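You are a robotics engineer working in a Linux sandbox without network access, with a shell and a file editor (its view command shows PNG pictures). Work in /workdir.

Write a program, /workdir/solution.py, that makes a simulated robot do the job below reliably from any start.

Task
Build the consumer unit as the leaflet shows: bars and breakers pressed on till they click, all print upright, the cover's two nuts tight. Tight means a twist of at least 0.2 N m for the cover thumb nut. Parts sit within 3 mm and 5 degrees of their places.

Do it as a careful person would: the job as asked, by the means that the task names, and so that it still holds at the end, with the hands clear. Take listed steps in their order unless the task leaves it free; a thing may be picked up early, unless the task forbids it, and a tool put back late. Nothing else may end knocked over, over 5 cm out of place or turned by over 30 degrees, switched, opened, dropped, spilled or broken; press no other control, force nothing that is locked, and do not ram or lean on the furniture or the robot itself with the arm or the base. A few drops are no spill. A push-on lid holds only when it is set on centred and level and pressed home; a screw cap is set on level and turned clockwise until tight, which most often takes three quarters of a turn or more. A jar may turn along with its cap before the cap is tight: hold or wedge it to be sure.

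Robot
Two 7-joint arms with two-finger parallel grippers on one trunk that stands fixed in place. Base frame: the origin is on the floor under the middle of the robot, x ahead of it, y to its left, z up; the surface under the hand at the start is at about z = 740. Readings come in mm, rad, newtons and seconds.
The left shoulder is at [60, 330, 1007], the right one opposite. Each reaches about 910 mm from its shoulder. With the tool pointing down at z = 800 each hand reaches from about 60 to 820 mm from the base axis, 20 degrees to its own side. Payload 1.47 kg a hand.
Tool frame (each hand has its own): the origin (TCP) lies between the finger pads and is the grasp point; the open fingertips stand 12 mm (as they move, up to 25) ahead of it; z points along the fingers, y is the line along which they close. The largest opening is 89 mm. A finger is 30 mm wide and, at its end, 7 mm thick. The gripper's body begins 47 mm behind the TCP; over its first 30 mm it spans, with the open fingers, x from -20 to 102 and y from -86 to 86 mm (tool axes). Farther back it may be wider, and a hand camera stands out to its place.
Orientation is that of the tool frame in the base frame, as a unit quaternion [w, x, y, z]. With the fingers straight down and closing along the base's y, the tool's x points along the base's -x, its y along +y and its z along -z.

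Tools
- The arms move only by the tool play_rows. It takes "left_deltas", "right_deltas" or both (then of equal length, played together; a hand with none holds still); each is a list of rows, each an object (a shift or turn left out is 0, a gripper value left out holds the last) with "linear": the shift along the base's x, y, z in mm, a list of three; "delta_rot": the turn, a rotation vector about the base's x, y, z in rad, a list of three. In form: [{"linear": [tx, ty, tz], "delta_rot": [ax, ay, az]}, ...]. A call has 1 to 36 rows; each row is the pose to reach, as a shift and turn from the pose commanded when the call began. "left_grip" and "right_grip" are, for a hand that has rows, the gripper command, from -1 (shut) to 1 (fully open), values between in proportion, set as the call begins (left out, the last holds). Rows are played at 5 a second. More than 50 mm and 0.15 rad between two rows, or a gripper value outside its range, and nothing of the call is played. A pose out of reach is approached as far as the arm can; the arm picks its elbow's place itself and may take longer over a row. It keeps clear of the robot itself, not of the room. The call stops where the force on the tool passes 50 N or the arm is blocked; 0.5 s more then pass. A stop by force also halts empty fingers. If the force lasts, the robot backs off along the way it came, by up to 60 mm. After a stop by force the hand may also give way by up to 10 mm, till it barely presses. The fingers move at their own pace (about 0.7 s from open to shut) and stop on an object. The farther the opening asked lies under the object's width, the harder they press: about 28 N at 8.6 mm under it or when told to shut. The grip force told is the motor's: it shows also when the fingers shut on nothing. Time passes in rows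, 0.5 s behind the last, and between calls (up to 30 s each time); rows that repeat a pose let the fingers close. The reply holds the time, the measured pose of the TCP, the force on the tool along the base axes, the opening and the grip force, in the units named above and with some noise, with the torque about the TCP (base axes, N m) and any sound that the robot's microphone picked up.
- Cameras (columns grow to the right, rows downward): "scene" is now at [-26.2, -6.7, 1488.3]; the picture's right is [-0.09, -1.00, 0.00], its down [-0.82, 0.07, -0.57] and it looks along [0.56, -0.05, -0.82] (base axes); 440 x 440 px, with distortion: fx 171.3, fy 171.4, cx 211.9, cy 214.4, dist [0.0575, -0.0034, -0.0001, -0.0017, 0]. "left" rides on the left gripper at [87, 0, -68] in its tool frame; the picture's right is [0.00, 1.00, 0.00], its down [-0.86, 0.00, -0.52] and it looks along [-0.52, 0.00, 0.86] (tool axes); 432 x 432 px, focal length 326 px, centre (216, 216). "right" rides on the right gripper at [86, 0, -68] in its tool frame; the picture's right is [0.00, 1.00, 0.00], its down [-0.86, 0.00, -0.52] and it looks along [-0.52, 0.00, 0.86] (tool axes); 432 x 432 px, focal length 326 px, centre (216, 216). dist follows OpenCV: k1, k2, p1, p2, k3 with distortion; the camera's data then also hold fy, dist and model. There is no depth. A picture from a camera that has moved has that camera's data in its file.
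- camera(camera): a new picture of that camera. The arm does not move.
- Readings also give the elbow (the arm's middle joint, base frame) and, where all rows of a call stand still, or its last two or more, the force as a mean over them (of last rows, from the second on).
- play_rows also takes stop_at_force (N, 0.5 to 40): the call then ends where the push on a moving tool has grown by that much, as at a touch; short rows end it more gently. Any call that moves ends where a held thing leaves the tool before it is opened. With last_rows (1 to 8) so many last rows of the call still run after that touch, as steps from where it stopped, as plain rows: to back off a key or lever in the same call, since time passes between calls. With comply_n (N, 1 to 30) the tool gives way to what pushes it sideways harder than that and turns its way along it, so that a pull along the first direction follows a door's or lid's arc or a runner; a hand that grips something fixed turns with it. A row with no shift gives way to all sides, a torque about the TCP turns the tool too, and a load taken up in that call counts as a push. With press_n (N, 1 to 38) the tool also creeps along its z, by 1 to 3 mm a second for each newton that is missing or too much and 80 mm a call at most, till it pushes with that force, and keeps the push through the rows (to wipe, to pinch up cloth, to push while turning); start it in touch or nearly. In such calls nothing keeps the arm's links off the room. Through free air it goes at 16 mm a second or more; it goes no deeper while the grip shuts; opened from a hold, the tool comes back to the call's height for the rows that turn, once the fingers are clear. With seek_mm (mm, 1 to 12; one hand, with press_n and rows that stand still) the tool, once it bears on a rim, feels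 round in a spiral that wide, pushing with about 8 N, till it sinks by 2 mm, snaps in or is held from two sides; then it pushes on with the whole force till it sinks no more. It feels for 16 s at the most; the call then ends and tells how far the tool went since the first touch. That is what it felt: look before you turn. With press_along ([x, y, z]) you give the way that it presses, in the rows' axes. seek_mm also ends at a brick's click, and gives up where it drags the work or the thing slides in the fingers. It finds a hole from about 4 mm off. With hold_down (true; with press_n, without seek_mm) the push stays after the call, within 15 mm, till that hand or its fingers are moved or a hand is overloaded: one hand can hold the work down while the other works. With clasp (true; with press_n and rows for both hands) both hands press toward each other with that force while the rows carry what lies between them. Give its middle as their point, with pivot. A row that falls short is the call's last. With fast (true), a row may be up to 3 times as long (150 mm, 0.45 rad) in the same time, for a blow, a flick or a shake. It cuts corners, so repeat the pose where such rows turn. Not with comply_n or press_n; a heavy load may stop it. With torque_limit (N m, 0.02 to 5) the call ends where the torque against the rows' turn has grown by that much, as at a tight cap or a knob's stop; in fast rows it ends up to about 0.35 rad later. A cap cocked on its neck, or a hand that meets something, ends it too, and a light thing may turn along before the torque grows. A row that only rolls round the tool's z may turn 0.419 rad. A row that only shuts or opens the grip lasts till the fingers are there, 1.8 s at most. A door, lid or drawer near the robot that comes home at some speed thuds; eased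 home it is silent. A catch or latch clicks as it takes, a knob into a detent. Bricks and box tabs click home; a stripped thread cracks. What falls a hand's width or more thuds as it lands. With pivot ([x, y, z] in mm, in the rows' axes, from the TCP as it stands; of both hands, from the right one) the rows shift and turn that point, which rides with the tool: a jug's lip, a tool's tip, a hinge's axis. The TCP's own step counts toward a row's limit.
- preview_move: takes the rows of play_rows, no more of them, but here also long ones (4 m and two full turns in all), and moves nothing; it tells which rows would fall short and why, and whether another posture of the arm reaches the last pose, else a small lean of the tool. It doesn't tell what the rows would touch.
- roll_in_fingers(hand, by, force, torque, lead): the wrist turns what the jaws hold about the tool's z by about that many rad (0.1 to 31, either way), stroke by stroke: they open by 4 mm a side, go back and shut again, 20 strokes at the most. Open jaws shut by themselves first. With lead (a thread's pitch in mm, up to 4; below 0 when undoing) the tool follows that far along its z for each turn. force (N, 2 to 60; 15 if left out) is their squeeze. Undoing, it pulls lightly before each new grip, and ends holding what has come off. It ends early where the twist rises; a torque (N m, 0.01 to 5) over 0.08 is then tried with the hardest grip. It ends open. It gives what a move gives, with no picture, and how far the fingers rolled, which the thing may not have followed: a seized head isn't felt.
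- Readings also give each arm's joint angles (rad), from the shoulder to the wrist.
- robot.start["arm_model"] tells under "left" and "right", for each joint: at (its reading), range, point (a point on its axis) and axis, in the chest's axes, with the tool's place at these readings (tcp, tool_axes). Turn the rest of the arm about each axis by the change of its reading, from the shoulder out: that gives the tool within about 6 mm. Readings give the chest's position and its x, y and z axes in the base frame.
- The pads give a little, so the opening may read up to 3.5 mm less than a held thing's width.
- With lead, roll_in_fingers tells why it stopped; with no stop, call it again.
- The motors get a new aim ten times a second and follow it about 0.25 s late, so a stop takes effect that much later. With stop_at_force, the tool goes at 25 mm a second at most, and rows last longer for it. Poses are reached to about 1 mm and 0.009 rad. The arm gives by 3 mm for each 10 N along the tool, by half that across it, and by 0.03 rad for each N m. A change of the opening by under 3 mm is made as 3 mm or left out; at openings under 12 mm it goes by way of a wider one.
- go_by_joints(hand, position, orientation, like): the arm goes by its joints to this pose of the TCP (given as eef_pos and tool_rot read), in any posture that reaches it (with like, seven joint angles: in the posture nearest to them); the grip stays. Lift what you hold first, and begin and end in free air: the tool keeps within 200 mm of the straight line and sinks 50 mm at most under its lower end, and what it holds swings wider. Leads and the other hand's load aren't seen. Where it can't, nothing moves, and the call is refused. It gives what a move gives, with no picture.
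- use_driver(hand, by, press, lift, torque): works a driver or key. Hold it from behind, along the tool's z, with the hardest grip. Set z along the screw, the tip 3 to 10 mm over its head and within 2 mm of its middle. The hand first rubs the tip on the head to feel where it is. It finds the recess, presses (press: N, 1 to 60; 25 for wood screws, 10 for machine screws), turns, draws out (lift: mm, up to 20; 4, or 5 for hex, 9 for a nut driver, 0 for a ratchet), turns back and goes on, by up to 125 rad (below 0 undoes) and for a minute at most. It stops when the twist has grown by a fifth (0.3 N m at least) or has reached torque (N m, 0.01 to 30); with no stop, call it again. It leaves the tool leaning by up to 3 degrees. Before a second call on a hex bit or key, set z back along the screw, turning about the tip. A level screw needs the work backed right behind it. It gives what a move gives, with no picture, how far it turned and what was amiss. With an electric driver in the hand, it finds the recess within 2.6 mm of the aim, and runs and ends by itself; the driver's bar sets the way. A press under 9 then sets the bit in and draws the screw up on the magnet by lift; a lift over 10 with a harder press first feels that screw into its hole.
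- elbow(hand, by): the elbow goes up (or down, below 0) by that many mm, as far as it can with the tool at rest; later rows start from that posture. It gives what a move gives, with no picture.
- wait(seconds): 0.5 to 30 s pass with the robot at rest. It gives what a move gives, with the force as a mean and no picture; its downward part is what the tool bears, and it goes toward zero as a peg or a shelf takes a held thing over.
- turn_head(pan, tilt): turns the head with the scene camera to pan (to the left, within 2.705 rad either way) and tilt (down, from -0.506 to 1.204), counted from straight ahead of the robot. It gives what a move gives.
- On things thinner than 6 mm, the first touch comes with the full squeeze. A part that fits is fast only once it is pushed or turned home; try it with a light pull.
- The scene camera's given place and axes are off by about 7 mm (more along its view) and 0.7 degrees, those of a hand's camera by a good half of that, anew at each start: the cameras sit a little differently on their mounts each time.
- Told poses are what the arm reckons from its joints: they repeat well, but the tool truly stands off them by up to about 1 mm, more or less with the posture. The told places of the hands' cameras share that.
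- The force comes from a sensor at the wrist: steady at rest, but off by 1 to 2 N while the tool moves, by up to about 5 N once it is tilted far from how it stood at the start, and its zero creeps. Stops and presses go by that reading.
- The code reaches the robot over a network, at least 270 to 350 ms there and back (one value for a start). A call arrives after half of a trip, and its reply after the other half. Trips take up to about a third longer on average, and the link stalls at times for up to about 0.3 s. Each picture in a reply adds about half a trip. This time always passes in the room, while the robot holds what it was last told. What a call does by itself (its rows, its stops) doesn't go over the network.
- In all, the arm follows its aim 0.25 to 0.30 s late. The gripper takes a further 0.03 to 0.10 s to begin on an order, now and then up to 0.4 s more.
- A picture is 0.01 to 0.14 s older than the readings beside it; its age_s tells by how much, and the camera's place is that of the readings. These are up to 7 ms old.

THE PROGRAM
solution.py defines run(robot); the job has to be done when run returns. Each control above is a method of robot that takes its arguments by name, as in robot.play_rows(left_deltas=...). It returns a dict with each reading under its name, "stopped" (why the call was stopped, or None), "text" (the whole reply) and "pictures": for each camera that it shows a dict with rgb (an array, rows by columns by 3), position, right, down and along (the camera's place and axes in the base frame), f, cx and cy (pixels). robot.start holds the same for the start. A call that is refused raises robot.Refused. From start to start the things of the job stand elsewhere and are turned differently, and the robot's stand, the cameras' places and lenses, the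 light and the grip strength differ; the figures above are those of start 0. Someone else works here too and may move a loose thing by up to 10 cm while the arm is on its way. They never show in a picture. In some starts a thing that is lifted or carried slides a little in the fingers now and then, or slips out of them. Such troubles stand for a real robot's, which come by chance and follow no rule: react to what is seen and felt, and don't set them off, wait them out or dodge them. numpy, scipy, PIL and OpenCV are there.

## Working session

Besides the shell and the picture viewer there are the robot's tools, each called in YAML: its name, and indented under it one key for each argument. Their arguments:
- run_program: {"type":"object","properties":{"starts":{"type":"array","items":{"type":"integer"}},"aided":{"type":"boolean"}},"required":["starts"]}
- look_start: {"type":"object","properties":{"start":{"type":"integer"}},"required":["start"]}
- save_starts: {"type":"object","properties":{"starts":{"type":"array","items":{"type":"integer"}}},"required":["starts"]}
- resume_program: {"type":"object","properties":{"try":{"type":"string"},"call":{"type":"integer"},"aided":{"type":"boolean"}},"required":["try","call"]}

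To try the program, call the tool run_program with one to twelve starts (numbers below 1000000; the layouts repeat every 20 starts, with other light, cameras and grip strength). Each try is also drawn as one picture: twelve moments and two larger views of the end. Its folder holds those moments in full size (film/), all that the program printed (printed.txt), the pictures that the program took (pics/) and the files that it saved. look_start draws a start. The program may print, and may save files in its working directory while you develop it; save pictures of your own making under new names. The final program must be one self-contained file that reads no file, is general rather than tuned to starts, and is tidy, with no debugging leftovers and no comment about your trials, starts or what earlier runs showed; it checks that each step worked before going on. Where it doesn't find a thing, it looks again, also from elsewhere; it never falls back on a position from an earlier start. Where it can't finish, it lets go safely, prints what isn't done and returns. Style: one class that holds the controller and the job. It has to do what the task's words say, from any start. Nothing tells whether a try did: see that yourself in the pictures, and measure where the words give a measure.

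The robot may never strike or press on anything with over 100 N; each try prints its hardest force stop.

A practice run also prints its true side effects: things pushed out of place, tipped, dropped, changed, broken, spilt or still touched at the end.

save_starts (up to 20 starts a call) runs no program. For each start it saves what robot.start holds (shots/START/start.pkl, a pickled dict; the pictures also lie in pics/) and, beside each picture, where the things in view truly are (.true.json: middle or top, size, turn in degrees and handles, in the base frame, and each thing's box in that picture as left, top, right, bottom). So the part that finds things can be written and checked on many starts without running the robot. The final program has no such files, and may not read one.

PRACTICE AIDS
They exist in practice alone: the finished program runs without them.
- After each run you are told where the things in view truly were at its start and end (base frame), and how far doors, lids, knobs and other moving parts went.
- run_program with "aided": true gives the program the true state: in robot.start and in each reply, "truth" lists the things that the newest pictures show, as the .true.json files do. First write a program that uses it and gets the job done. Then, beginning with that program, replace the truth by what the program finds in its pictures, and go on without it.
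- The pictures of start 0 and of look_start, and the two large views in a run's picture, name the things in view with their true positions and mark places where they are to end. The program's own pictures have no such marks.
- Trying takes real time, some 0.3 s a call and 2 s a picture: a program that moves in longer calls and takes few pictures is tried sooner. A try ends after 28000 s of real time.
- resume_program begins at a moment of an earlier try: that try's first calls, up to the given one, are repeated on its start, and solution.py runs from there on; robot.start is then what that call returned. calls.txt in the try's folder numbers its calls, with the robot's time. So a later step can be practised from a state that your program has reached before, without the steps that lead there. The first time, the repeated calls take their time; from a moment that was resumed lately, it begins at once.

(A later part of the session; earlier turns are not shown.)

```bash
cd /workdir && cat src/p3*
```

```text
# ---------------------------------------------------------------- the robot and the job

TABLE = 740.0
CAMERA = frame(turn(Y, -0.543) @ turn(Z, np.pi / 2), (86.3, 0, -67.4))
WORKSPACE = ((150, -780), (1150, 700))
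SURVEYS = ((0, 0, 0.0), (-20, 60, 0.3), (-50, -70, 0.05), (30, 110, -0.15))   # shifts of the viewpoints, and lean
HALF_TURN = spin(Z, np.pi)
UPSIDE_DOWN = spin(X, np.pi, NUT_HEIGHT / 2 * Z)
NO_BOXES = np.zeros((0, 4, 4))
STAND_OFF = 76.0      # from this far back, the camera looks straight at what is to be gripped
CARRY_HEIGHT = 92.0   # above the table, this clears everything but the leaflet
HAND_OVER_COST = 2.5
GIVE = 0.25           # mm that a hand gives way sideways for each newton
TIGHT = 0.26          # N m; what the nuts need, and a margin for the reading
STROKE = 1.36         # how far the fingers can turn a nut without meeting the modules

# How far a pose may be off, along and about three axes, when it is fitted to a picture.
ON_TABLE = (30, 30, 1e-3, 1e-5, 1e-5, 0.5)
NEAR_TABLE = (30, 30, 0.1, 1e-5, 1e-5, 0.5)
IN_HAND = (8, 0.03, 8, 0.001, 0.25, 0.001)
IN_SEAT = (2, 2, 5, 0.1, 0.1, 0.05)
IN_THE_AIR = (5, 5, 5, 0.1, 0.1, 0.1)
TUMBLED = (10, 10, 10, 0.3, 0.3, 0.3)
CLOSING_IN = (8, 5, 3, 2, 2)   # pixels within which edges are sought, round by round
CLEAR_FIT, GOOD_FIT, FAIR_FIT, POOR_FIT = 0.6, 0.45, 0.3, 0.2
ROUGH_FIT = 0.08   # enough while the cameras are not yet calibrated


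class Builder:
    """Drives both arms through the job. A step that fails raises RuntimeError."""

    def __init__(self, robot):
        self.robot, self.state = robot, robot.start
        self.arms = {hand: self.read_arm(robot.start, hand) for hand in HANDS}
        self.shapes = {
            "single": module_shape(17.6), "double": module_shape(35.6), "terminal": terminal_shape(),
            "busbar": busbar_shape(), "nut": nut_shape(), "cover": cover_shape(),
            "base": base_shape(), "leaflet": leaflet_shape()}
        self.table = TABLE
        self.mount = {hand: CAMERA for hand in HANDS}       # each camera's pose on its gripper
        self.gains = {hand: np.ones(3) for hand in HANDS}   # each camera's white balance
        self.poses = {}     # the things that rest on the table
        self.held = {}      # hand -> name, pose in the tool's frame, grasp
        self.lost = {}      # where things were before they went missing
        self.placed = {}    # parts that are in their places but not yet fast -> their poses in the base's frame
        self.laid = {}      # which way the tops of parts faced when they were put down
        self.done = []
        self.missed = []   # grasps that have failed on the present part
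        self.calibrated = False
        self.spots = []     # places where the table has been seen to carry something
        self.ruled_out = []   # places where a search has found nothing
        self.mistaken = []    # places where a part has proved not to be when the hand came for it
        self.surveys = itertools.cycle(SURVEYS)
        self.clicked = set()
        self.unsure = False   # whether it is time to look everything over
        self.random = np.random.default_rng(0)

    # ------------------------------------------------------------ the arms' model

    @staticmethod
    def read_arm(start, hand):
        model = start["arm_model"][hand]
        chest = frame(np.transpose(start["chest axes"]), start["chest position"])
        axes, points = unit(rotate(chest[:3, :3], model["axis"])), place(chest, model["point"])
        wrist_end = points[6] + axes[6] * dot(points[5] - points[6], axes[6])
        links = {2: beam(points[1], points[3], 70, 60, axes[3], 50),
                 3: beam(points[3], points[4], 70, 55, axes[3], 45),
                 5: beam(points[5], wrist_end, 70, 50, axes[5], 45)}
        return SimpleNamespace(
            at=np.array(model["at"]), limits=np.array(model["range"]), axes=axes, points=points, links=links,
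            tool=chest @ frame(squared(np.transpose(model["tool_axes"])), model["tcp"]))

    def joint_motion(self, hand, joint, change):
        return spin(self.arms[hand].axes[joint], change, self.arms[hand].points[joint])

    def forward(self, hand, postures):
        """The tool's pose and the links' boxes at joint angles."""
        arm, motion, links = self.arms[hand], np.eye(4), []
        for joint in range(7):
            motion = motion @ self.joint_motion(hand, joint, postures[..., joint] - arm.at[joint])
            if joint in arm.links:
                links.append(motion @ arm.links[joint])
        return motion @ arm.tool, np.stack(links, -3)

    def postures(self, hand, tools):
        """The joint angles that reach each tool pose, for many angles of the last joint."""
        arm = self.arms[hand]
        w, shoulder, elbow, wrist = arm.axes, arm.points[0], arm.points[3], arm.points[4]
        upper, fore = elbow - shoulder, wrist - elbow
        d7 = np.linspace(*arm.limits[6], 64) - arm.at[6]
        motion = (tools @ inverse(arm.tool))[:, None] @ self.joint_motion(hand, 6, -d7)
        v = rotate(motion[..., :3, :3].swapaxes(-1, -2), shoulder - motion[..., :3, 3]) - wrist
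        d4 = angles_for(upper, w[3], fore, (dot(v, v) - upper @ upper - fore @ fore) / 2)
        d4 = d4[int(upper @ np.cross(w[3], fore) > 0)]
        u = place(self.joint_motion(hand, 3, -d4), shoulder) - wrist
        d6 = angles_for(w[4], w[5], v, dot(w[4], u))
        d5 = angle_about(w[4], rotate(turn(w[5], d6), v), u)
        rest = motion[..., :3, :3] @ (turn(w[3], d4) @ turn(w[4], d5) @ turn(w[5], d6)).swapaxes(-1, -2)
        third = rotate(rest, w[2])
        d2 = angles_for(w[0], w[1], w[2], dot(w[0], third))
        d1 = angle_about(w[0], rotate(turn(w[1], d2), w[2]), third)
        second = rotate(turn(w[1], -d2), rotate(turn(w[0], -d1), rotate(rest, w[1])))
        changes = np.stack(np.broadcast_arrays(d1, d2, angle_about(w[2], w[1], second), d4, d5, d6, d7), -1)
        middle = arm.limits.mean(1)
        angles = (arm.at + changes - middle + np.pi) % (2 * np.pi) - np.pi + middle
        return np.moveaxis(angles, 2, 0).reshape(len(tools), -1, 7)

    def strain(self, hand, postures):
        """A posture's cost: near its limits, stretched out or with the elbow swung aside."""
        limits = self.arms[hand].limits
        margin = np.minimum(postures - limits[:, 0], limits[:, 1] - postures)
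        cost = (10 * (np.maximum(0.5 - margin, 0) ** 2).sum(-1) + 8 * np.maximum(0.95 - postures[..., 3], 0) ** 2
                + 0.5 * postures[..., 2] ** 2 + 0.2 * postures[..., 4] ** 2)
        return np.where(margin.min(-1) > 0.15, cost, np.inf)

    @staticmethod
    def bent_back(postures, tools):
        """Whether the wrist is bent back with the tool nearly level, which go_by_joints does not keep to."""
        return (postures[..., 5] < 0) & (tools[..., 2, 2] > -0.28)

    def reach(self, hand, tools, hovers=None):
        """The cost of reaching each tool pose straight from its hover, and the posture there."""
        costs, chosen, now = [np.zeros(0)], [np.zeros((0, 7))], self.joints(hand)
        shoulder = shift(self.arms[OTHER[hand]].points[0]) @ box(-110, 110, -110, 110, -300, 200)
        obstacles = np.concatenate([self.obstacles(), [shoulder]])
        for first in range(0, len(tools), 40):
            postures = self.postures(hand, tools[first:first + 40])
            cost = self.strain(hand, postures) + 0.03 * np.nan_to_num((postures - now) ** 2).sum(-1)
            cost[self.bent_back(postures, tools[first:first + 40, None])] = np.inf
            best = np.arange(len(cost)), cost.argmin(1)
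            cost, posture = cost[best], np.nan_to_num(postures[best])
            cost[clearance(self.forward(hand, posture)[1], obstacles, 12) < 10] = np.inf
            if hovers is not None:
                postures = self.postures(hand, hovers[first:first + 40])
                change = np.nan_to_num((postures - posture[:, None]) ** 2).sum(-1)
                extra = np.where(change < 1.5, 0.3 * self.strain(hand, postures) + change, np.inf)
                extra[self.bent_back(postures, hovers[first:first + 40, None])] = np.inf
                best = best[0], extra.argmin(1)
                cost, posture = cost + extra[best], np.nan_to_num(postures[best])
                cost[clearance(self.forward(hand, posture)[1], obstacles, 12) < 10] = np.inf
            costs.append(cost)
            chosen.append(posture)
        return np.concatenate(costs), np.concatenate(chosen)

    # ------------------------------------------------------------ what is where

    def tool(self, hand):
        quaternion = np.roll(self.state[hand + "_tool_rot"], -1)
        return frame(Rotation.from_quat(quaternion).as_matrix(), self.state[hand + "_eef_pos"])

    def joints(self, hand):
        return np.array(self.state[hand + "_joint angles"], float)

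    def width(self, hand):
        return self.state[hand + "_width"]

    def force(self, hand):
        return np.array(self.state.get(hand + "_mean force") or self.state[hand + "_force"], float)

    def shape(self, name):
        return self.shapes[KINDS[name].shape]

    def hand_boxes(self, hand):
        """The gripper and what it holds, in the tool's frame."""
        boxes = gripper_boxes(self.width(hand))
        if hand not in self.held:
            return boxes
        return np.concatenate([boxes, self.held[hand].pose @ self.shape(self.held[hand].name).boxes])

    def arm_boxes(self, hand, postures):
        tools, links = self.forward(hand, postures)
        return np.concatenate([tools[..., None, :, :] @ self.hand_boxes(hand), links], -3)

    def solids(self, *without):
        """The boxes of the things at rest."""
        poses = dict(self.poses)
        if "base" in poses:
            poses.update({name: poses["base"] @ seat for name, seat in self.placed.items()})
        return np.concatenate([NO_BOXES] + [pose @ self.shape(name).boxes
                                            for name, pose in poses.items() if name not in without])

    def obstacles(self, *without):
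        """The table and the things on it; for what is not found yet, all the room it could take."""
        boxes = [box(-200, 1500, -1200, 1200, self.table - 100, self.table + STUD_TOP * bool(self.lost))]
        if "leaflet" in self.poses:
            boxes.append(self.poses["leaflet"] @ beam((0, -95, 1), (0, 93, 264), 216, 7, overhang=6))
        else:
            boxes.append(box(600, 1500, -1200, 1200, self.table, self.table + 270))
        return np.concatenate([boxes, self.solids(*without)])

    # ------------------------------------------------------------ moving

    def command(self, control, **arguments):
        """Calls one of the robot's controls and tells why it was stopped, if it was."""
        self.state = getattr(self.robot, control)(**arguments)
        if any(line.startswith("heard") and ("snap" in line or "click" in line)
               for line in self.state["text"].splitlines()):
            self.clicked.add(self.next_part())
        self.check_grips()
        return self.state["stopped"]

    def nudge(self, hand, way, swing=(0, 0, 0), step=30.0, roll=0.12, delay=0, hold=0, **options):
        """Shifts and turns the tool along a straight line, with still rows before and after."""
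        way, swing = np.asarray(way, float), np.asarray(swing, float)
        count = int(np.clip(np.ceil(max(length(way) / step, length(swing) / roll)), 1, 36 - delay - hold))
        rows = [{"linear": (share * way).tolist(), "delta_rot": (share * swing).tolist()}
                for share in np.clip(np.arange(1 - delay, count + hold + 1) / count, 0, 1)]
        return self.command("play_rows", **{hand + "_deltas": rows}, **options)

    def glide(self, hand, goal, gain=1.0, **options):
        now = self.tool(hand)
        way, swing = goal[:3, 3] - now[:3, 3], turn_vector(goal[:3, :3] @ now[:3, :3].T)
        return self.nudge(hand, gain * way, gain * swing, **options)

    def settle(self, hand, goal, point=(0, 0, 0), within=0.35):
        """Corrects the tool's pose till a point that rides with it is at its goal."""
        for _ in range(5):
            distance, angle = apart(self.tool(hand), goal, point)
            if distance < within and angle < 0.02 * within:
                break
            self.glide(hand, goal, 1.0 if distance > 2 else 0.8, step=10, hold=1)
        if apart(self.tool(hand), goal, point)[0] > 2.5:
            raise RuntimeError("the hand does not get to its place")

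    @staticmethod
    def grip(hand, opening):
        return {hand + "_grip": float(np.clip(2 * opening / FULL_OPENING - 1, -1, 1))}

    def open_to(self, hand, opening):
        self.nudge(hand, (0, 0, 0), **self.grip(hand, opening))

    def grips(self, hand, grasp):
        """Whether the fingers stand at a grasp's width, less what the pads give."""
        return abs(self.width(hand) - grasp.widths[0] + 1) < 3

    def check_grips(self):
        """Raises if a part has left the fingers, and notes where to look for it."""
        for hand, held in list(self.held.items()):
            if self.width(hand) < 3:
                self.lost[held.name] = self.tool(hand)[:3, 3]
                del self.held[hand]
                raise RuntimeError("it slipped out of the fingers")

    def route(self, hand, goal):
        """Postures by way of which the arm gets to a goal clear of everything."""
        start, limits = self.joints(hand), self.arms[hand].limits
        obstacles = np.concatenate([self.obstacles(), self.arm_boxes(OTHER[hand], self.joints(OTHER[hand]))])

        def room(postures):
            return clearance(self.arm_boxes(hand, postures), obstacles, 20)

        def clear(a, b):
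            path = np.linspace(a, b, int(abs(b - a).max() / 0.05) + 3)
            allowed = np.minimum(ends[0] + 40 * length(path - start), ends[1] + 40 * length(path - goal))
            return (room(path) > np.minimum(allowed, 18) - 2).all()

        ends = room(np.array([start, goal]))
        if ends[1] < 1:
            raise RuntimeError("there is no room for the arm")
        if clear(start, goal):
            return [goal]
        detours = self.random.normal((0, -0.2, 0, 0, 0, 0, 0), (0.25, 0.2, 0.1, 0.25, 0.1, 0.3, 0.1), (90, 7))
        vias = start + self.random.choice((0, 0.5, 1), (90, 1)) * (goal - start) + detours
        vias = np.clip(vias[np.argsort(length(detours))], limits[:, 0] + 0.2, limits[:, 1] - 0.2)
        leaving, arriving = [], []
        for via in vias[(room(vias) > 18) & ~self.bent_back(vias, self.forward(hand, vias)[0])]:
            out, back = clear(start, via), clear(via, goal)
            if out and back:
                return [via, goal]
            leaving += [via] * int(out)
            arriving += [via] * int(back)
        for a, b in itertools.product(leaving[:8], arriving[:8]):
            if clear(a, b):
                return [a, b, goal]
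        raise RuntimeError("there is no clear way for the arm")

    def swing(self, hand, goal, tool=None, splits=3):
        """Goes straight in joint space, in legs along which the tool stays near a straight line."""
        path = np.linspace(self.joints(hand), goal, 9)
        tools = self.forward(hand, path)[0]
        tool, points = tools[-1] if tool is None else tool, tools[:, :3, 3]
        straight = (length(points - np.linspace(points[0], points[-1], 9)).max() < 150
                    and points[:, 2].min() > points[[0, -1], 2].min() - 35)
        if straight or not splits:
            try:
                stopped = self.command(
                    "go_by_joints", hand=hand, position=tool[:3, 3].tolist(), like=goal.tolist(),
                    orientation=np.roll(Rotation.from_matrix(tool[:3, :3]).as_quat(), 1).tolist())
                if stopped:
                    raise RuntimeError(f"the arm was stopped: {stopped}")
                return
            except self.robot.Refused:
                if not splits:
                    raise
        self.swing(hand, path[4], None, splits - 1)
        self.swing(hand, goal, tool, splits - 1)

    def travel(self, hand, posture, tool=None, make_way=True):
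        """Takes an arm through free air to a posture, after the other one has made way."""
        other = OTHER[hand]
        path = self.arm_boxes(hand, np.linspace(self.joints(hand), posture, 8))
        if make_way and clearance(path, self.arm_boxes(other, self.joints(other)), 70).min() < 70:
            self.park(other)
        *vias, goal = self.route(hand, posture)
        for via in vias:
            self.swing(hand, via)
        self.swing(hand, goal, tool)

    def go_to(self, hand, tool, onward=None, make_way=True):
        """Travels to a tool pose, in a posture from which the arm can glide on to another."""
        cost, posture = self.reach(hand, tool[None]) if onward is None else self.reach(hand, onward[None], tool[None])
        if not np.isfinite(cost[0]):
            raise RuntimeError("a pose is out of reach")
        self.travel(hand, posture[0], tool, make_way)

    def park(self, hand):
        side = 1 if hand == "left" else -1
        tool = frame(turn(Z, 0.5 * side) @ turn(X, np.pi), (360, 470 * side, self.table + 300))
        if apart(self.tool(hand), tool)[0] > 20:
            self.go_to(hand, tool, make_way=False)
```

```bash
cd /workdir && cat src/p5*
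```

```text
    # ------------------------------------------------------------ finding things

    @staticmethod
    def view(eye, target, heading):
        """The tool pose at which the camera looks at a target with the picture's top toward a heading."""
        along = unit(target - eye)
        right = unit(np.cross(along, heading))
        return frame(np.stack(np.broadcast_arrays(right, np.cross(along, right), along), -1), eye) @ inverse(CAMERA)

    def survey(self):
        """Pictures of the whole table from above, each time from other viewpoints."""
        shots, (dx, dy, lean) = [], next(self.surveys)
        for hand, inner, outer in (("left", 100, 400), ("right", -200, -500)):
            if hand not in self.held:
                self.open_to(hand, FULL_OPENING)
            for x, y in ((400, inner), (700, inner), (700, outer), (400, outer)):
                eye = np.array([x + dx, y + dy, self.table + 420])
                with contextlib.suppress(RuntimeError, self.robot.Refused):
                    self.go_to(hand, self.view(eye, eye + (lean, 0, -1), X))
                    shots.append(self.shoot(hand))
        return shots

    def look_at(self, hand, target, distance, count, leans=(0.25, 0.55)):
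        """Pictures of a place from viewpoints that differ as much as the arm allows."""
        compass = turn(Z, np.arange(8) * np.pi / 4)
        eyes = target + distance * (compass[:, None] @ turn(Y, leans) @ Z).reshape(-1, 1, 3)
        tools = self.view(eyes, target, compass @ X).reshape(-1, 4, 4)
        cost, postures = self.reach(hand, tools)
        cost[clearance(tools[:, None] @ self.hand_boxes(hand), self.obstacles(), 30) < 25] = np.inf
        shots = []
        while len(shots) < count and np.isfinite(cost).any():
            best = (cost + 0.05 * ((postures - self.joints(hand)) ** 2).sum(1)).argmin()
            with contextlib.suppress(RuntimeError, self.robot.Refused):
                self.travel(hand, postures[best], tools[best])
                shots.append(self.shoot(hand))
                cost += (tools[:, :3, :3] * tools[best, :3, :3]).sum(1) @ (2, 2, 10)
            cost[best] = np.inf
        return shots

    def calibrate(self, shots):
        """Finds where the cameras sit, and the table's height, from views of the base and the open fingers."""
        def equations(shot, points, ways, reach, of_base):
            camera = self.camera(shot)
            rates, offsets, weights = self.edge_equations(shot, points, ways, reach)
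            rows = np.zeros((len(rates), 3, 6))
            rows[:, 0] = of_base * self.motion_rows(rates, points, np.eye(3), pose[:3, 3])
            rows[:, 1 + HANDS.index(shot.hand)] = -self.motion_rows(rates, points, camera[:3, :3], camera[:3, 3])
            return rows.reshape(-1, 18), offsets, weights * (1 if of_base else 20)

        shape, drift, blends = self.shapes["base"], np.zeros(18), []
        for hand in HANDS:
            own = [shot for shot in shots if shot.hand == hand]
            blends.append(SimpleNamespace(hand=hand, tool=np.eye(4), lens=own[0].lens, level=1.0,
                                          rgb=sum(shot.rgb / np.float32(shot.level) for shot in own) / len(own)))
        prior = np.array((30, 30, 1, 1e-5, 1e-5, 0.5) + 2 * (3, 3, 5, 0.01, 0.01, 0.01)) ** -2.0
        for turn_number, reach in enumerate((10, 10, 8, 6, 4, 9, 5, 3, 2, 2)):
            pose, solids = self.poses["base"], self.solids()
            points, ways = place(pose, shape.edges), rotate(pose[:3, :3], shape.edge_ways)
            found = [equations(shot, points[seen], ways[seen], reach, True)
                     for shot in shots if (seen := self.in_sight(shot, points, solids)).any()]
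            if turn_number >= 5:
                found += [equations(blend, *finger_outline(self.width(blend.hand)), reach, False) for blend in blends]
            step = self.solve(*map(np.concatenate, zip(*found)), reach, prior, drift)
            drift += step
            self.poses["base"] = self.nudged(pose, step[:6], np.eye(3), pose[:3, 3])
            for hand, own in zip(HANDS, step[6:].reshape(2, 6)):
                self.mount[hand] = self.mount[hand] @ self.nudged(np.eye(4), own, np.eye(3), np.zeros(3))
        self.table = self.poses["base"][2, 3]

    def balance(self, shots):
        """Takes each camera's colour cast from the whitest things that it shows."""
        for hand in {shot.hand for shot in shots}:
            colours = np.concatenate([shot.rgb[::4, ::4].reshape(-1, 3) for shot in shots if shot.hand == hand]) + 1
            colours = colours[(colours.max(1) < 250) & (colours.min(1) > 80)]
            pale = colours[colours[:, 2] / colours[:, 0] > np.percentile(colours[:, 2] / colours[:, 0], 85)]
            self.gains[hand] = np.median(pale.mean(1, keepdims=True) / pale, 0)

    def sighting(self, names, pose, shots, slack, reaches):
        """A guessed pose after fitting, with a score for each of some things of one shape."""
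        shape, others = self.shape(names[0]), self.solids()
        pose = self.fit(shape, pose, shots, others, slack, reaches=reaches)
        share, edges, match = self.judge(shape, pose, shots, others, {KINDS[name].paint for name in names})
        scores = {name: min(1, 2 * share) * edges * match[KINDS[name].paint] for name in names}
        return SimpleNamespace(pose=pose, boxes=pose @ shape.boxes, scores=scores)

    def sightings(self, names, shots, views, area):
        """The poses in which things of one shape seem to rest on the table."""
        shape, paints = self.shape(names[0]), {KINDS[name].paint for name in names}
        guesses = [pose for rest in shape.rests
                   for _, pose in self.propose(shape, rest, paints, views, area, 5 + len(names))]
        if shape.box_edges and shape.twins == 1:
            guesses += [pose @ spin(Z, np.pi) for pose in guesses if pose[2, 2] > 0.9]
        reaches = (8, 5, 3, 2) if shape.radius > 100 else (4, 3, 2)
        return [self.sighting(names, pose, shots, ON_TABLE, reaches) for pose in guesses]

    def note(self, name, pose):
        """Notes where a thing is. A nut looks alike from both sides, so it is taken to lie as it was laid."""
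        flipped = name in NUTS and pose[:3, 2] @ self.laid.get(name, Z) < 0
        self.poses[name] = pose @ UPSIDE_DOWN if flipped else pose
        self.lost.pop(name, None)
        if self.on_table(name):
            self.spots.append(place(pose, self.shape(name).centre)[:2])

    def detect(self, names, shots, area, least=FAIR_FIT):
        """Finds things that rest on the table, the large ones first, and notes their poses.

        A weak sighting of a small part only tells where to look for it more closely.
        """
        area = np.array(area, float)
        for keys in (["base"], ["leaflet"], ["cover"], ["busbar", "terminal", "double", "single", "nut"]):
            weights, found = [self.view_weights(shot, self.solids()) for shot in shots], []
            views = functools.cache(functools.partial(self.overhead, shots, weights, area))
            for key in keys:
                wanted = [name for name in names if KINDS[name].shape == key]
                if wanted:
                    found += self.sightings(wanted, shots, views, area)
            taken, distinct = self.solids(), []
            for seen in sorted(found, key=lambda seen: -max(seen.scores.values())):
                if (max(seen.scores.values()) > (GOOD_FIT if among(seen.pose, self.ruled_out) else min(least, POOR_FIT))
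                        and clearance(seen.boxes, taken) > -2.5):
                    taken = np.concatenate([taken, seen.boxes])
                    distinct.append(seen)
            scores = np.array([[seen.scores.get(name, 0) for seen in distinct] for name in names])
            for i, j in zip(*linear_sum_assignment(scores, maximize=True)):
                small = self.shape(names[i]).radius < 100
                if scores[i, j] > (GOOD_FIT if small else least):
                    self.note(names[i], distinct[j].pose)
                elif scores[i, j] > POOR_FIT and small and self.lost[names[i]] is None:
                    self.lost[names[i]] = distinct[j].pose[:3, 3]

    def detect_tumbled(self, name, shots, area):
        """Finds a part that has come to rest anyhow, also on or in other things."""
        shape, area, solids = self.shape(name), np.array(area, float), self.solids()
        support = np.concatenate([solids, [box(0, 1500, -1200, 1200, 0, self.table)]])

        @functools.cache
        def views(height, cell):
            return self.overhead(shots, [self.view_weights(shot, solids, height) for shot in shots], area, height, cell)

        def gap(pose):
            return abs(clearance(pose @ shape.boxes, support))

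        rests, reaches = (ASKEW, (16, 12, 8)) if name == "cover" else (ANYHOW, (8,))
        guesses, found = [], []
        for rest in rests:
            proposed = self.propose(shape, rest, [KINDS[name].paint], views, area, 6, (0, 12, 24, 42, 60))
            guesses += leading([(score, pose) for score, pose in proposed if gap(pose) < 8], shape.centre, 15, 0.5, 5)
        if name in MODULES:
            on_rail = [self.poses["base"] @ frame(turn(Y, tilt), KINDS[name].seat * (0, 1, 1) + (x, 0, 10 * abs(tilt)))
                       for x in range(-72, 73, 6) for tilt in (-0.4, 0, 0.4)]
            guesses += [pose for pose in on_rail if gap(pose) < 8]
        for _ in range(3):
            for guess in guesses:
                seen = self.sighting([name], guess, shots, TUMBLED, reaches + CLOSING_IN)
                doubt = 0.1 * max(gap(seen.pose) - 3, 0) + 0.15 * among(seen.pose, self.mistaken)
                found.append((seen.scores[name] - doubt, seen.pose))
            guesses = [self.nudged(pose, self.random.normal(0, [4] * 3 + [8 / shape.radius] * 3), np.eye(3),
                                   place(pose, shape.centre)) for pose in 6 * leading(found, shape.centre, 8, 0.5, 6)]
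        score, pose = max(found, key=lambda pair: pair[0], default=(0, None))
        if score > 0.4:
            self.note(name, pose)

    def explore(self):
        """Finds the base and the leaflet, calibrates the cameras on the base and finds the parts."""
        self.poses, self.table, self.mount = {}, TABLE, dict.fromkeys(HANDS, CAMERA)
        shots = self.survey()
        self.balance(shots)
        self.detect(["base", "leaflet"], shots, WORKSPACE, ROUGH_FIT)
        if "base" not in self.poses:
            raise RuntimeError("the base is not found")
        close = [shot for hand in HANDS[::-1] for shot in self.look_at(hand, place(self.poses["base"], 20 * Z), 270, 4)]
        self.calibrate(shots + close)
        for hand in HANDS:
            views = [shot for shot in close if shot.hand == hand]
            if self.judge(self.shapes["base"], self.poses["base"], views, NO_BOXES, [])[1] < GOOD_FIT and views:
                raise RuntimeError("the views of the base do not agree")
        self.calibrated = True
        self.poses.pop("leaflet", None)
        self.lost = {name: None for name in KINDS if name != "base"}
        self.detect(list(self.lost), shots, WORKSPACE)

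    def free_hand(self, target):
        """Opens the empty hand that is better placed to look at a point."""
        hand = min((hand for hand in HANDS if hand not in self.held),
                   key=lambda hand: abs(length(self.arms[hand].points[0] - target) - 450))
        self.open_to(hand, FULL_OPENING)
        return hand

    def look_for(self, name, point):
        """Looks for a thing round about a point: in its place, on the table, or lying anyhow."""
        target = np.array([point[0], point[1], self.table])
        shots = self.look_at(self.free_hand(target), target, 340, 3, leans=(0.1, 0.35))
        if not shots:
            return
        if name == self.next_part() and "base" in self.poses:
            seats = [seat for seat in self.seats(name)[:2] if self.stands(name, seat, shots)]
            if seats:
                self.placed[name] = seats[0]
                del self.lost[name]
        self.review(shots, list(self.poses))
        for other in list(self.lost):
            if self.lost[other] is not None and length(self.lost[other][:2] - target[:2]) < 150 or other == name:
                self.detect([other], shots, (target[:2] - 250, target[:2] + 250), GOOD_FIT)
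        if name in self.lost and name in PARTS and "base" in self.poses:
            self.detect_tumbled(name, shots, (target[:2] - 190, target[:2] + 190))

    def follow_leads(self):
        """Looks closely wherever a lost thing was, or seems to be."""
        for _ in range(8):
            name, point = next((lead for lead in self.lost.items() if lead[1] is not None), (None, None))
            if name:
                self.look_for(name, point)
            if name in self.lost:
                self.lost[name] = None
                self.ruled_out.append(point)

    def search(self):
        """Looks for the lost things where they were, then all over the table, then in and on the base and the cover."""
        name = self.next_part()
        self.follow_leads()
        for _ in range(2):
            if self.lost:
                shots = self.survey()
                self.review(shots, list(self.poses))
                self.detect(list(self.lost), shots, WORKSPACE)
                self.follow_leads()
        for holder in ("base", "cover"):
            if name in self.lost and holder in self.poses:
                self.look_for(name, self.poses[holder][:3, 3])
        if name in self.lost:
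            self.detect_tumbled(name, shots, WORKSPACE)
        missing, self.lost = [other for other in ("base", name) if other in self.lost], {}
        if missing:
            raise RuntimeError(f"the {missing[0]} is not found")

    def others(self, name):
        """The boxes of all things but one, at rest or in a hand."""
        return np.concatenate([self.solids(name)] + [self.tool(hand) @ held.pose @ self.shape(held.name).boxes
                                                     for hand, held in self.held.items() if held.name != name])

    def measure(self, name, guesses, shots, slack):
        """Fits a thing to pictures from several guesses.

        Gives the best pose, its score and the share of the thing that is in view.
        """
        shape, paint, others, fits = self.shape(name), KINDS[name].paint, self.others(name), []
        for guess in guesses:
            pose = self.fit(shape, guess, shots, others, slack, reaches=CLOSING_IN)
            share, edges, match = self.judge(shape, pose, shots, others, [paint])
            fits.append((pose, edges * (1 if name == "base" else np.sqrt(match[paint])), share))
        return max(fits, key=lambda fit: fit[1])

    def faces_away(self, name, pose, shots):
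        """Whether pictures show a module's toggle and label the other way round than at a pose."""
        if name not in MODULES:
            return False
        shape, solids, votes = self.shape(name), self.others(name), []
        painted = shape.materials == "paint"
        paints = np.array([b for material, b in shape.parts if material == "paint"])
        for shot, (sign, own) in itertools.product(shots, ((1, pose), (-1, pose @ HALF_TURN))):
            eye, points = self.camera(shot)[:3, 3], place(own, shape.faces[painted])
            sight = unit(points - eye)
            telling = ((dot(sight, rotate(own[:3, :3], shape.normals[painted])) < -0.25)
                       & ~hidden(points + 20 * sight, eye, own @ HALF_TURN @ paints, skin=-0.8)
                       & self.in_sight(shot, points, np.concatenate([own @ shape.boxes, solids])))
            if telling.any():
                colours = self.balanced(shot, self.sample(shot, self.project(shot, points[telling])[0]))
                votes += list(sign * (2 * self.likeness(colours, KINDS[name].paint) - 1))
        return sum(votes) < -0.25 * (len(votes) + 8)

    def on_table(self, name):
        pose, shape = self.poses[name], self.shape(name)
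        level = any(pose[2, :3] @ rest[2] > 0.9999 for rest in shape.rests)
        return level and lowest(pose @ shape.boxes) < self.table + 1.5

    def slack(self, name):
        return NEAR_TABLE if self.on_table(name) else IN_SEAT

    def review(self, shots, names, wanted=None):
        """Refits the things that pictures show well, and a wanted one anyway; what is gone counts as lost."""
        for name in names:
            old, shape = self.poses[name], self.shape(name)
            guess = shift((self.table - lowest(old @ shape.boxes)) * Z) @ old if self.on_table(name) else old
            pose, score, share = self.measure(name, [guess], shots, self.slack(name))
            if name in NUTS and self.on_table(name):
                pose[:3, :3] = old[:3, :3]   # it is round, so its turn means nothing
            if name != wanted and (name == "leaflet" or share < (0.6 if shape.radius < 100 else 0.3)):
                continue
            if score < (GOOD_FIT if name == wanted and name in PARTS else FAIR_FIT):
                self.lost[name] = self.poses.pop(name)[:3, 3]
                self.mistaken += [self.lost[name]] * (name == wanted)
            elif share > 0.3 or apart(pose, old)[0] > 3:
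                self.poses[name] = pose @ HALF_TURN if self.faces_away(name, pose, shots) else pose

    def recheck(self, shot, wanted):
        """Refits a thing and its neighbours to a close picture, and raises if one of them is gone."""
        centre = self.poses[wanted][:3, 3]
        self.review([shot], [name for name, pose in self.poses.items()
                             if length(pose[:3, 3] - centre) < self.shape(name).radius + 90], wanted)
        if self.lost:
            raise RuntimeError(f"the {next(iter(self.lost))} is no longer where it was")

    def near_seat(self, name, seat, shots):
        """The pose in which pictures show a part at or near its place, and its score."""
        guesses = [self.poses["base"] @ seat @ shift(rise * Z) @ spin(Y, tilt)
                   for rise, tilt in ((0, 0), (3, 0), (6, 0), (5, -0.3))]
        pose, score, share = self.measure(name, guesses, shots, IN_SEAT)
        return pose, score * (share > 0.25)

    def stands(self, name, seat, shots, fast=False):
        """Whether pictures show a part upright in its place, and all the way down if it is to be fast there."""
        pose, score = self.near_seat(name, seat, shots)
        off = place(pose - self.poses["base"] @ seat, self.shape(name).centre)
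        height, tilt = (2.2, 0.08) if fast else (11, 0.16) if name in BARS + MODULES else (5, 0.2)
        return (score > GOOD_FIT and length(off[:2]) < 4.5 and off[2] < height and pose[2, 2] > np.cos(tilt)
                and not self.faces_away(name, pose, shots))

    def look_over(self):
        """Checks where the things on the table are, and that the modules are still fast."""
        self.review(self.survey(), list(self.poses))
        modules = [name for name in self.done if name in MODULES]
        if "base" in self.poses and modules and "cover" not in self.done:
            shots = self.look_at(self.free_hand(self.poses["base"][:3, 3]), place(self.poses["base"], 40 * Z), 230, 3)
            self.review(shots, ["base"])
            for name in modules * bool(shots and "base" in self.poses):
                self.count_as_done(name, False)
                if self.stands(name, self.seats(name)[0], shots, fast=True):
                    self.count_as_done(name)
                else:
                    self.clicked.discard(name)
                    self.lost[name] = place(self.poses["base"], KINDS[name].seat)
        self.unsure = False

    def traced(self, shape, pose, shot):
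        """A shape with only the edges that a picture shows well, moved to just where it shows them."""
        points, ways = place(pose, shape.edges), rotate(pose[:3, :3], shape.edge_ways)
        rates, offsets, weights = self.edge_equations(shot, points, ways, 2)
        keep = (weights > 0.6) & self.in_sight(shot, points, pose @ shape.boxes)
        if keep.sum() < 12:
            return shape
        points = points + rates * (offsets / np.maximum(dot(rates, rates), 1e-6))[:, None]
        points += 1.5 * unit(self.camera(shot)[:3, 3] - points)
        return SimpleNamespace(**{**vars(shape), "edges": place(inverse(pose), points[keep]),
                                  "edge_ways": shape.edge_ways[keep]})

    def slid_poses(self, hand):
        """Poses that the part in a hand may have slid to, turning between the pads."""
        held = self.held[hand]
        contact = place(held.pose, held.grasp.contacts[0])
        return np.array([self.tool(hand) @ shift((x, 0, z)) @ spin(Y, angle, contact) @ held.pose
                         for angle in (0, 0.12, -0.12, 0.25, -0.25) for x in (0, 4, -4, 8, -8) for z in (0, 4, -4, 8)])

    def track(self, hand):
        """Looks whether the part has slid in the fingers, and notes how it lies now; gives the picture."""
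        shot = self.shoot(hand)
        held = self.held[hand]
        steady, others = shot.tool @ held.pose, self.others(held.name)

        def merit(pose):
            moved = length(place(pose, held.shape.edges) - place(steady, held.shape.edges)).max()
            return self.judge(held.shape, pose, [shot], others, [])[1] - min(0.06 * np.sqrt(moved), 0.2)

        best = steady
        if merit(steady) < 0.85:
            best = max([steady] + [self.fit(held.shape, guess, [shot], others, IN_HAND, shot.tool[:3, :3], CLOSING_IN)
                                   for guess in self.slid_poses(hand)], key=merit)
        if merit(best) < FAIR_FIT or not self.grips(hand, held.grasp):
            held.doubts += 1
            raise RuntimeError("it cannot be made out in the fingers")
        held.pose = inverse(shot.tool) @ best
        self.check_facing(held, best, shot)
        return shot

    def check_facing(self, held, pose, shot):
        if self.faces_away(held.name, pose, [shot]):
            self.mistook(held, HALF_TURN)

    @staticmethod
    def mistook(held, half_turn):
        """Notes that a held part is half a turn from how it seemed to be, and raises."""
        held.pose = held.pose @ half_turn
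        held.grasp.tools, held.grasp.contacts = half_turn @ held.grasp.tools, place(half_turn, held.grasp.contacts)
        held.shape = SimpleNamespace(**{**vars(held.shape), "edges": place(half_turn, held.shape.edges),
                                        "edge_ways": rotate(half_turn[:3, :3], held.shape.edge_ways)})
        raise RuntimeError("it is the other way round")
```

```bash
cd /workdir && cat src/p6*
```

```text
    # ------------------------------------------------------------ choosing grasps

    def grasps(self, name):
        shape = self.shape(name)
        shape.grasps = shape.grasps or make_grasps(shape)
        return shape.grasps

    def held_grasp(self, hand):
        """The grasp in which a hand really has its part."""
        held = self.held[hand]
        return SimpleNamespace(**{**vars(held.grasp), "tools": inverse(held.pose)[None]})

    def seats(self, name):
        """The poses, in the base's frame, in which a part fits its place."""
        twins = self.shape(name).twins
        return frame(turn(Z, np.arange(twins) * 2 * np.pi / twins), KINDS[name].seat)

    @staticmethod
    def over_seat(name, tools):
        return shift(max(CARRY_HEIGHT - KINDS[name].seat[2], 45) * Z) @ tools

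    @staticmethod
    def stood_off(tools):
        return tools @ shift(-STAND_OFF * Z)

    @staticmethod
    def finger_room(tools, widths, gap, obstacles, cap=5.0):
        """How far the gripper stays from obstacles, both gripping and opened by a gap a side."""
        room = np.zeros(len(tools))
        for width in np.unique(widths):
            boxes = np.concatenate([gripper_boxes(width)[:2], gripper_boxes(min(width + 2 * gap, FULL_OPENING))])
            room[widths == width] = clearance(tools[widths == width, None] @ boxes, obstacles, cap)
        return room

    def hold_costs(self, name, grasps, pose, seating=False):
        """What speaks against each grasp on a thing at a pose: a leaning tool and want of room."""
        tools = pose @ grasps.tools
        lean = 1 + tools[:, 2, 2]
        cost = np.where(lean < 0.55, grasps.costs + (14 if seating else 3) * lean, np.inf)
        if seating:
            off_centre = dot(grasps.contacts, np.cross(grasps.tools[:, :3, 1], Z))
            cost += (off_centre / 8) ** 2
        usable = np.isfinite(cost)
        room = self.finger_room(tools[usable], grasps.widths[usable], 2.5, self.obstacles(name))
        needed = 0.8 if len(tools) > 1 else -0.5
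        cost[usable] += np.where(room > needed, ((5 - room) / 4) ** 2, np.inf)
        return cost

    def with_reach(self, hand, grasps, pose, cost, hover):
        """Keeps the best grasp of each group and adds what it costs a hand to get there."""
        order = np.argsort(cost)[:np.isfinite(cost).sum()]
        leaders = order[np.unique(grasps.groups[order], return_index=True)[1]]
        tools, total = pose @ grasps.tools[leaders], np.full(len(cost), np.inf)
        total[leaders] = cost[leaders] + self.reach(hand, tools, hover(tools))[0]
        return total

    def seat_costs(self, hand, name, grasps, before=0.0):
        """For each of a part's seats and each grasp, what it costs a hand to put the part there."""
        costs = []
        for seat in self.poses["base"] @ self.seats(name):
            cost = before + self.hold_costs(name, grasps, seat, seating=True)
            costs.append(self.with_reach(hand, grasps, seat, cost, functools.partial(self.over_seat, name)))
        return np.array(costs)

    def plan_meeting(self, name, grips):
        """The cost of, and a pose for, a thing in the air that both hands hold at given tool poses."""
        left, right = (place(grips[hand], -200 * Z) for hand in HANDS)
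        middle = (grips["left"][:3, 3] + grips["right"][:3, 3]) / 2
        across = unit(left - right)
        ahead = unit(np.cross(across, left + right - 2 * middle) + 1e-6)
        own = frame(squared(np.stack([ahead, across, np.cross(ahead, across)], 1)), middle)
        attitudes = [turn(Z, yaw) @ turn(X, roll) @ turn(Y, pitch)
                     for yaw, roll, pitch in itertools.product((-0.5, 0, 0.5), (-0.35, 0, 0.35), (0, -0.5))]
        spots = np.array(list(itertools.product((380, 480), (-100, 30, 160), [self.table + 170])))
        poses = (frame(np.array(attitudes)[:, None], spots) @ inverse(own)).reshape(-1, 4, 4)
        beside_base = abs(place(inverse(self.poses["base"]), place(poses, middle))[:, :2]) - (118, 100)
        cost = 0.02 * np.clip(70 - beside_base.max(1), 0, 100)
        obstacles, arms = self.obstacles(name), {}
        for hand in HANDS:
            tools = poses @ grips[hand]
            cost[clearance(tools[:, None] @ gripper_boxes(FULL_OPENING), obstacles, 25) < 25] = np.inf
            extra, postures = self.reach(hand, tools, self.stood_off(tools))
            cost, arms[hand] = cost + 0.5 * extra, self.forward(hand, postures)[1]
        for best in np.argsort(cost)[:10]:
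            if np.isfinite(cost[best]) and clearance(arms["left"][best], arms["right"][best]) > 15:
                return cost[best], poses[best]
        return np.inf, None

    def plan_hand_over(self, giver, name, grasps, costs):
        """The best way to pass a part on for seating: cost, the giver's grasp, the taker's, the part's pose."""
        taker, finals, pairs = OTHER[giver], self.grasps(name), []
        firsts = np.argsort(costs)[:min(np.isfinite(costs).sum(), 60)]
        seating = self.seat_costs(taker, name, finals).min(0) if len(firsts) else np.zeros(0)
        for final in np.argsort(seating)[:min(np.isfinite(seating).sum(), 10)]:
            boxes = gripper_boxes(min(finals.widths[final] + 12, FULL_OPENING))
            boxes = np.concatenate([finals.tools[final] @ shift(-back * Z) @ boxes for back in (0, 35)])
            room = np.minimum(*(self.finger_room(grasps.tools[firsts] @ shift(-back * Z), grasps.widths[firsts],
                                                 5, boxes, 15) for back in (0, 35)))
            total = costs[firsts] + seating[final] + np.where(room > 3, ((15 - room) / 10) ** 2, np.inf)
            pairs += [(total[k], firsts[k], final) for k in np.argsort(total)[:2] if np.isfinite(total[k])]
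        best = np.inf, None, None, None
        for cost, first, final in sorted(pairs)[:8]:
            if cost + HAND_OVER_COST + 0.3 < best[0]:
                extra, pose = self.plan_meeting(name, {giver: grasps.tools[first], taker: finals.tools[final]})
                if cost + HAND_OVER_COST + extra < best[0]:
                    best = cost + HAND_OVER_COST + extra, first, subset(finals, final), pose
        return best

    def laying_costs(self, name, grasps):
        """For each way of resting and each grasp, the pose in which to let a part go, and what speaks against it.

        Only by way of the table can a nut be turned upright, so that counts for more.
        """
        shape = self.shape(name)
        rests = np.array([self.lying(shape, rest) for rest in SQUARELY])[:, None]
        tools = rests @ grasps.tools
        fingers = np.array([gripper_boxes(min(width + 8, FULL_OPENING)) for width in grasps.widths])
        drops = np.maximum(self.table - lowest(tools[:, :, None] @ fingers), 0)
        costs = ((12 if name in NUTS else 3) * (1 - rests[..., 2, 2]) + drops / 2 + 3 * (1 + tools[..., 2, 2])
                 + (place(rests, shape.centre)[..., 2] - self.table) / 10)
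        return shift(drops[..., None] * Z) @ rests, np.where((tools[..., 2, 2] < -0.45) & (drops < 20), costs, np.inf)

    def plan_pick(self, name):
        """The hand and the grasp with which to pick a part up, or None if there is none.

        It goes to its place in that grasp, or after a hand-over, or else to a handier spot.
        """
        grasps, pose, plans = self.grasps(name), self.poses[name], []
        picking = self.hold_costs(name, grasps, pose)
        for missed in self.missed:
            picking += 3 * (length((grasps.tools - missed)[:, :3] @ (0, 0, 40, 1)) < 15)
        for hand in HANDS:
            alone = self.with_reach(hand, grasps, pose, picking, self.stood_off)
            if np.isfinite(alone.min()):
                usable = np.flatnonzero(np.isfinite(alone))
                cost = alone[usable] + np.minimum(self.laying_costs(name, subset(grasps, usable))[1].min(0), 40)
                plans.append((cost.min() + 50, hand, usable[cost.argmin()]))
                for cost in self.seat_costs(hand, name, grasps, picking):
                    cost = self.with_reach(hand, grasps, pose, cost, self.stood_off)
                    plans.append((cost.min(), hand, cost.argmin()))
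                if name in BARS + MODULES and min(plans)[0] > alone.min() + HAND_OVER_COST + 1:
                    cost, first = self.plan_hand_over(hand, name, grasps, alone)[:2]
                    plans.append((cost, hand, first or 0))
        if not plans:
            return None
        _, hand, index = min(plans)
        return hand, subset(grasps, index)

    def plan_drag(self, name):
        """A hand, its pose with the shut fingers on top of a part, and a way to draw the part to more room."""
        pose, shape, obstacles = self.poses[name], self.shape(name), self.obstacles(name)
        centre, fingers = place(pose, shape.centre), gripper_boxes(0)
        tools = frame(turn(Z, np.arange(12) * np.pi / 6) @ turn(X, np.pi), centre)
        tools = shift(np.arange(120.0)[:, None, None] * Z) @ np.concatenate([tools @ shift(x * X) for x in (0, 9, -9)])
        touching = (clearance(tools[..., None, :, :] @ fingers, pose @ shape.boxes) < 0).sum(0)
        tools, plans = tools[np.minimum(touching, 119), np.arange(len(touching))], []
        off_centre = length(tools[:, :2, 3] - centre[:2]) / 9
        reach = {hand: self.reach(hand, tools, self.stood_off(tools))[0] + off_centre for hand in HANDS}
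        for way in np.concatenate([span * turn(Z, np.arange(8) * np.pi / 4) @ X for span in (15, 35)]):
            room = clearance(shift([0 * way, way / 2, way])[:, None, None] @ tools[:, None] @ fingers, obstacles).min(0)
            blocked = -clearance(shift(way + 3 * Z) @ pose @ shape.boxes, obstacles, 0)
            cost = (min(self.hold_costs(name, self.grasps(name), shift(way) @ pose).min(), 8) + blocked
                    + max(330 - centre[0] - way[0], 0) / 20 + self.random.random())
            for hand in HANDS:
                total = np.where(room > 1, cost + reach[hand] + 3 / np.maximum(room, 1), np.inf)
                plans.append((total.min(), hand, tools[total.argmin()], way))
        cost, *plan = min(plans, key=lambda plan: plan[0])
        if not np.isfinite(cost):
            raise RuntimeError("no hand can get at it")
        return plan

    def plan_put_down(self, hand):
        """A pose on bare table for what a hand holds, as handy for both hands as can be."""
        held, spots = self.held[hand], np.array(self.spots)
        shape, grasp = self.shape(held.name), self.held_grasp(hand)
        spots = np.unique(np.round((spots[:, None] + spots).reshape(-1, 2) / 60), axis=0) * 30
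        rests, laying = self.laying_costs(held.name, grasp)
        moves = frame(turn(Z, np.arange(8) * np.pi / 4)[:, None], np.pad(spots, ((0, 0), (0, 1)))).reshape(-1, 1, 4, 4)
        poses = (moves @ rests[np.isfinite(laying)]).reshape(-1, 4, 4)
        tools, centres = poses @ grasp.tools, place(poses, shape.centre)
        room = clearance(poses[:, None] @ shape.boxes, self.solids(), 40)
        farthest = np.max([length(centres - self.arms[h].points[0]) for h in HANDS], 0)
        cost = (np.tile(laying[np.isfinite(laying)], len(moves)) + np.where(room > 8, (40 - room) / 10, np.inf)
                + abs(farthest - 620) / 50 + np.maximum(380 - centres[:, 0], 0) / 30)
        best = np.argsort(cost)[:min(np.isfinite(cost).sum(), 400)]
        best = best[self.finger_room(tools[best], grasp.widths.repeat(len(best)), 4, self.obstacles()) > -0.5]
        cost = cost[best] + self.reach(hand, tools[best], shift(CARRY_HEIGHT * Z) @ tools[best])[0]
        if not np.isfinite(cost).any():
            raise RuntimeError("there is no place to put it down")
        return poses[best[cost.argmin()]]
```

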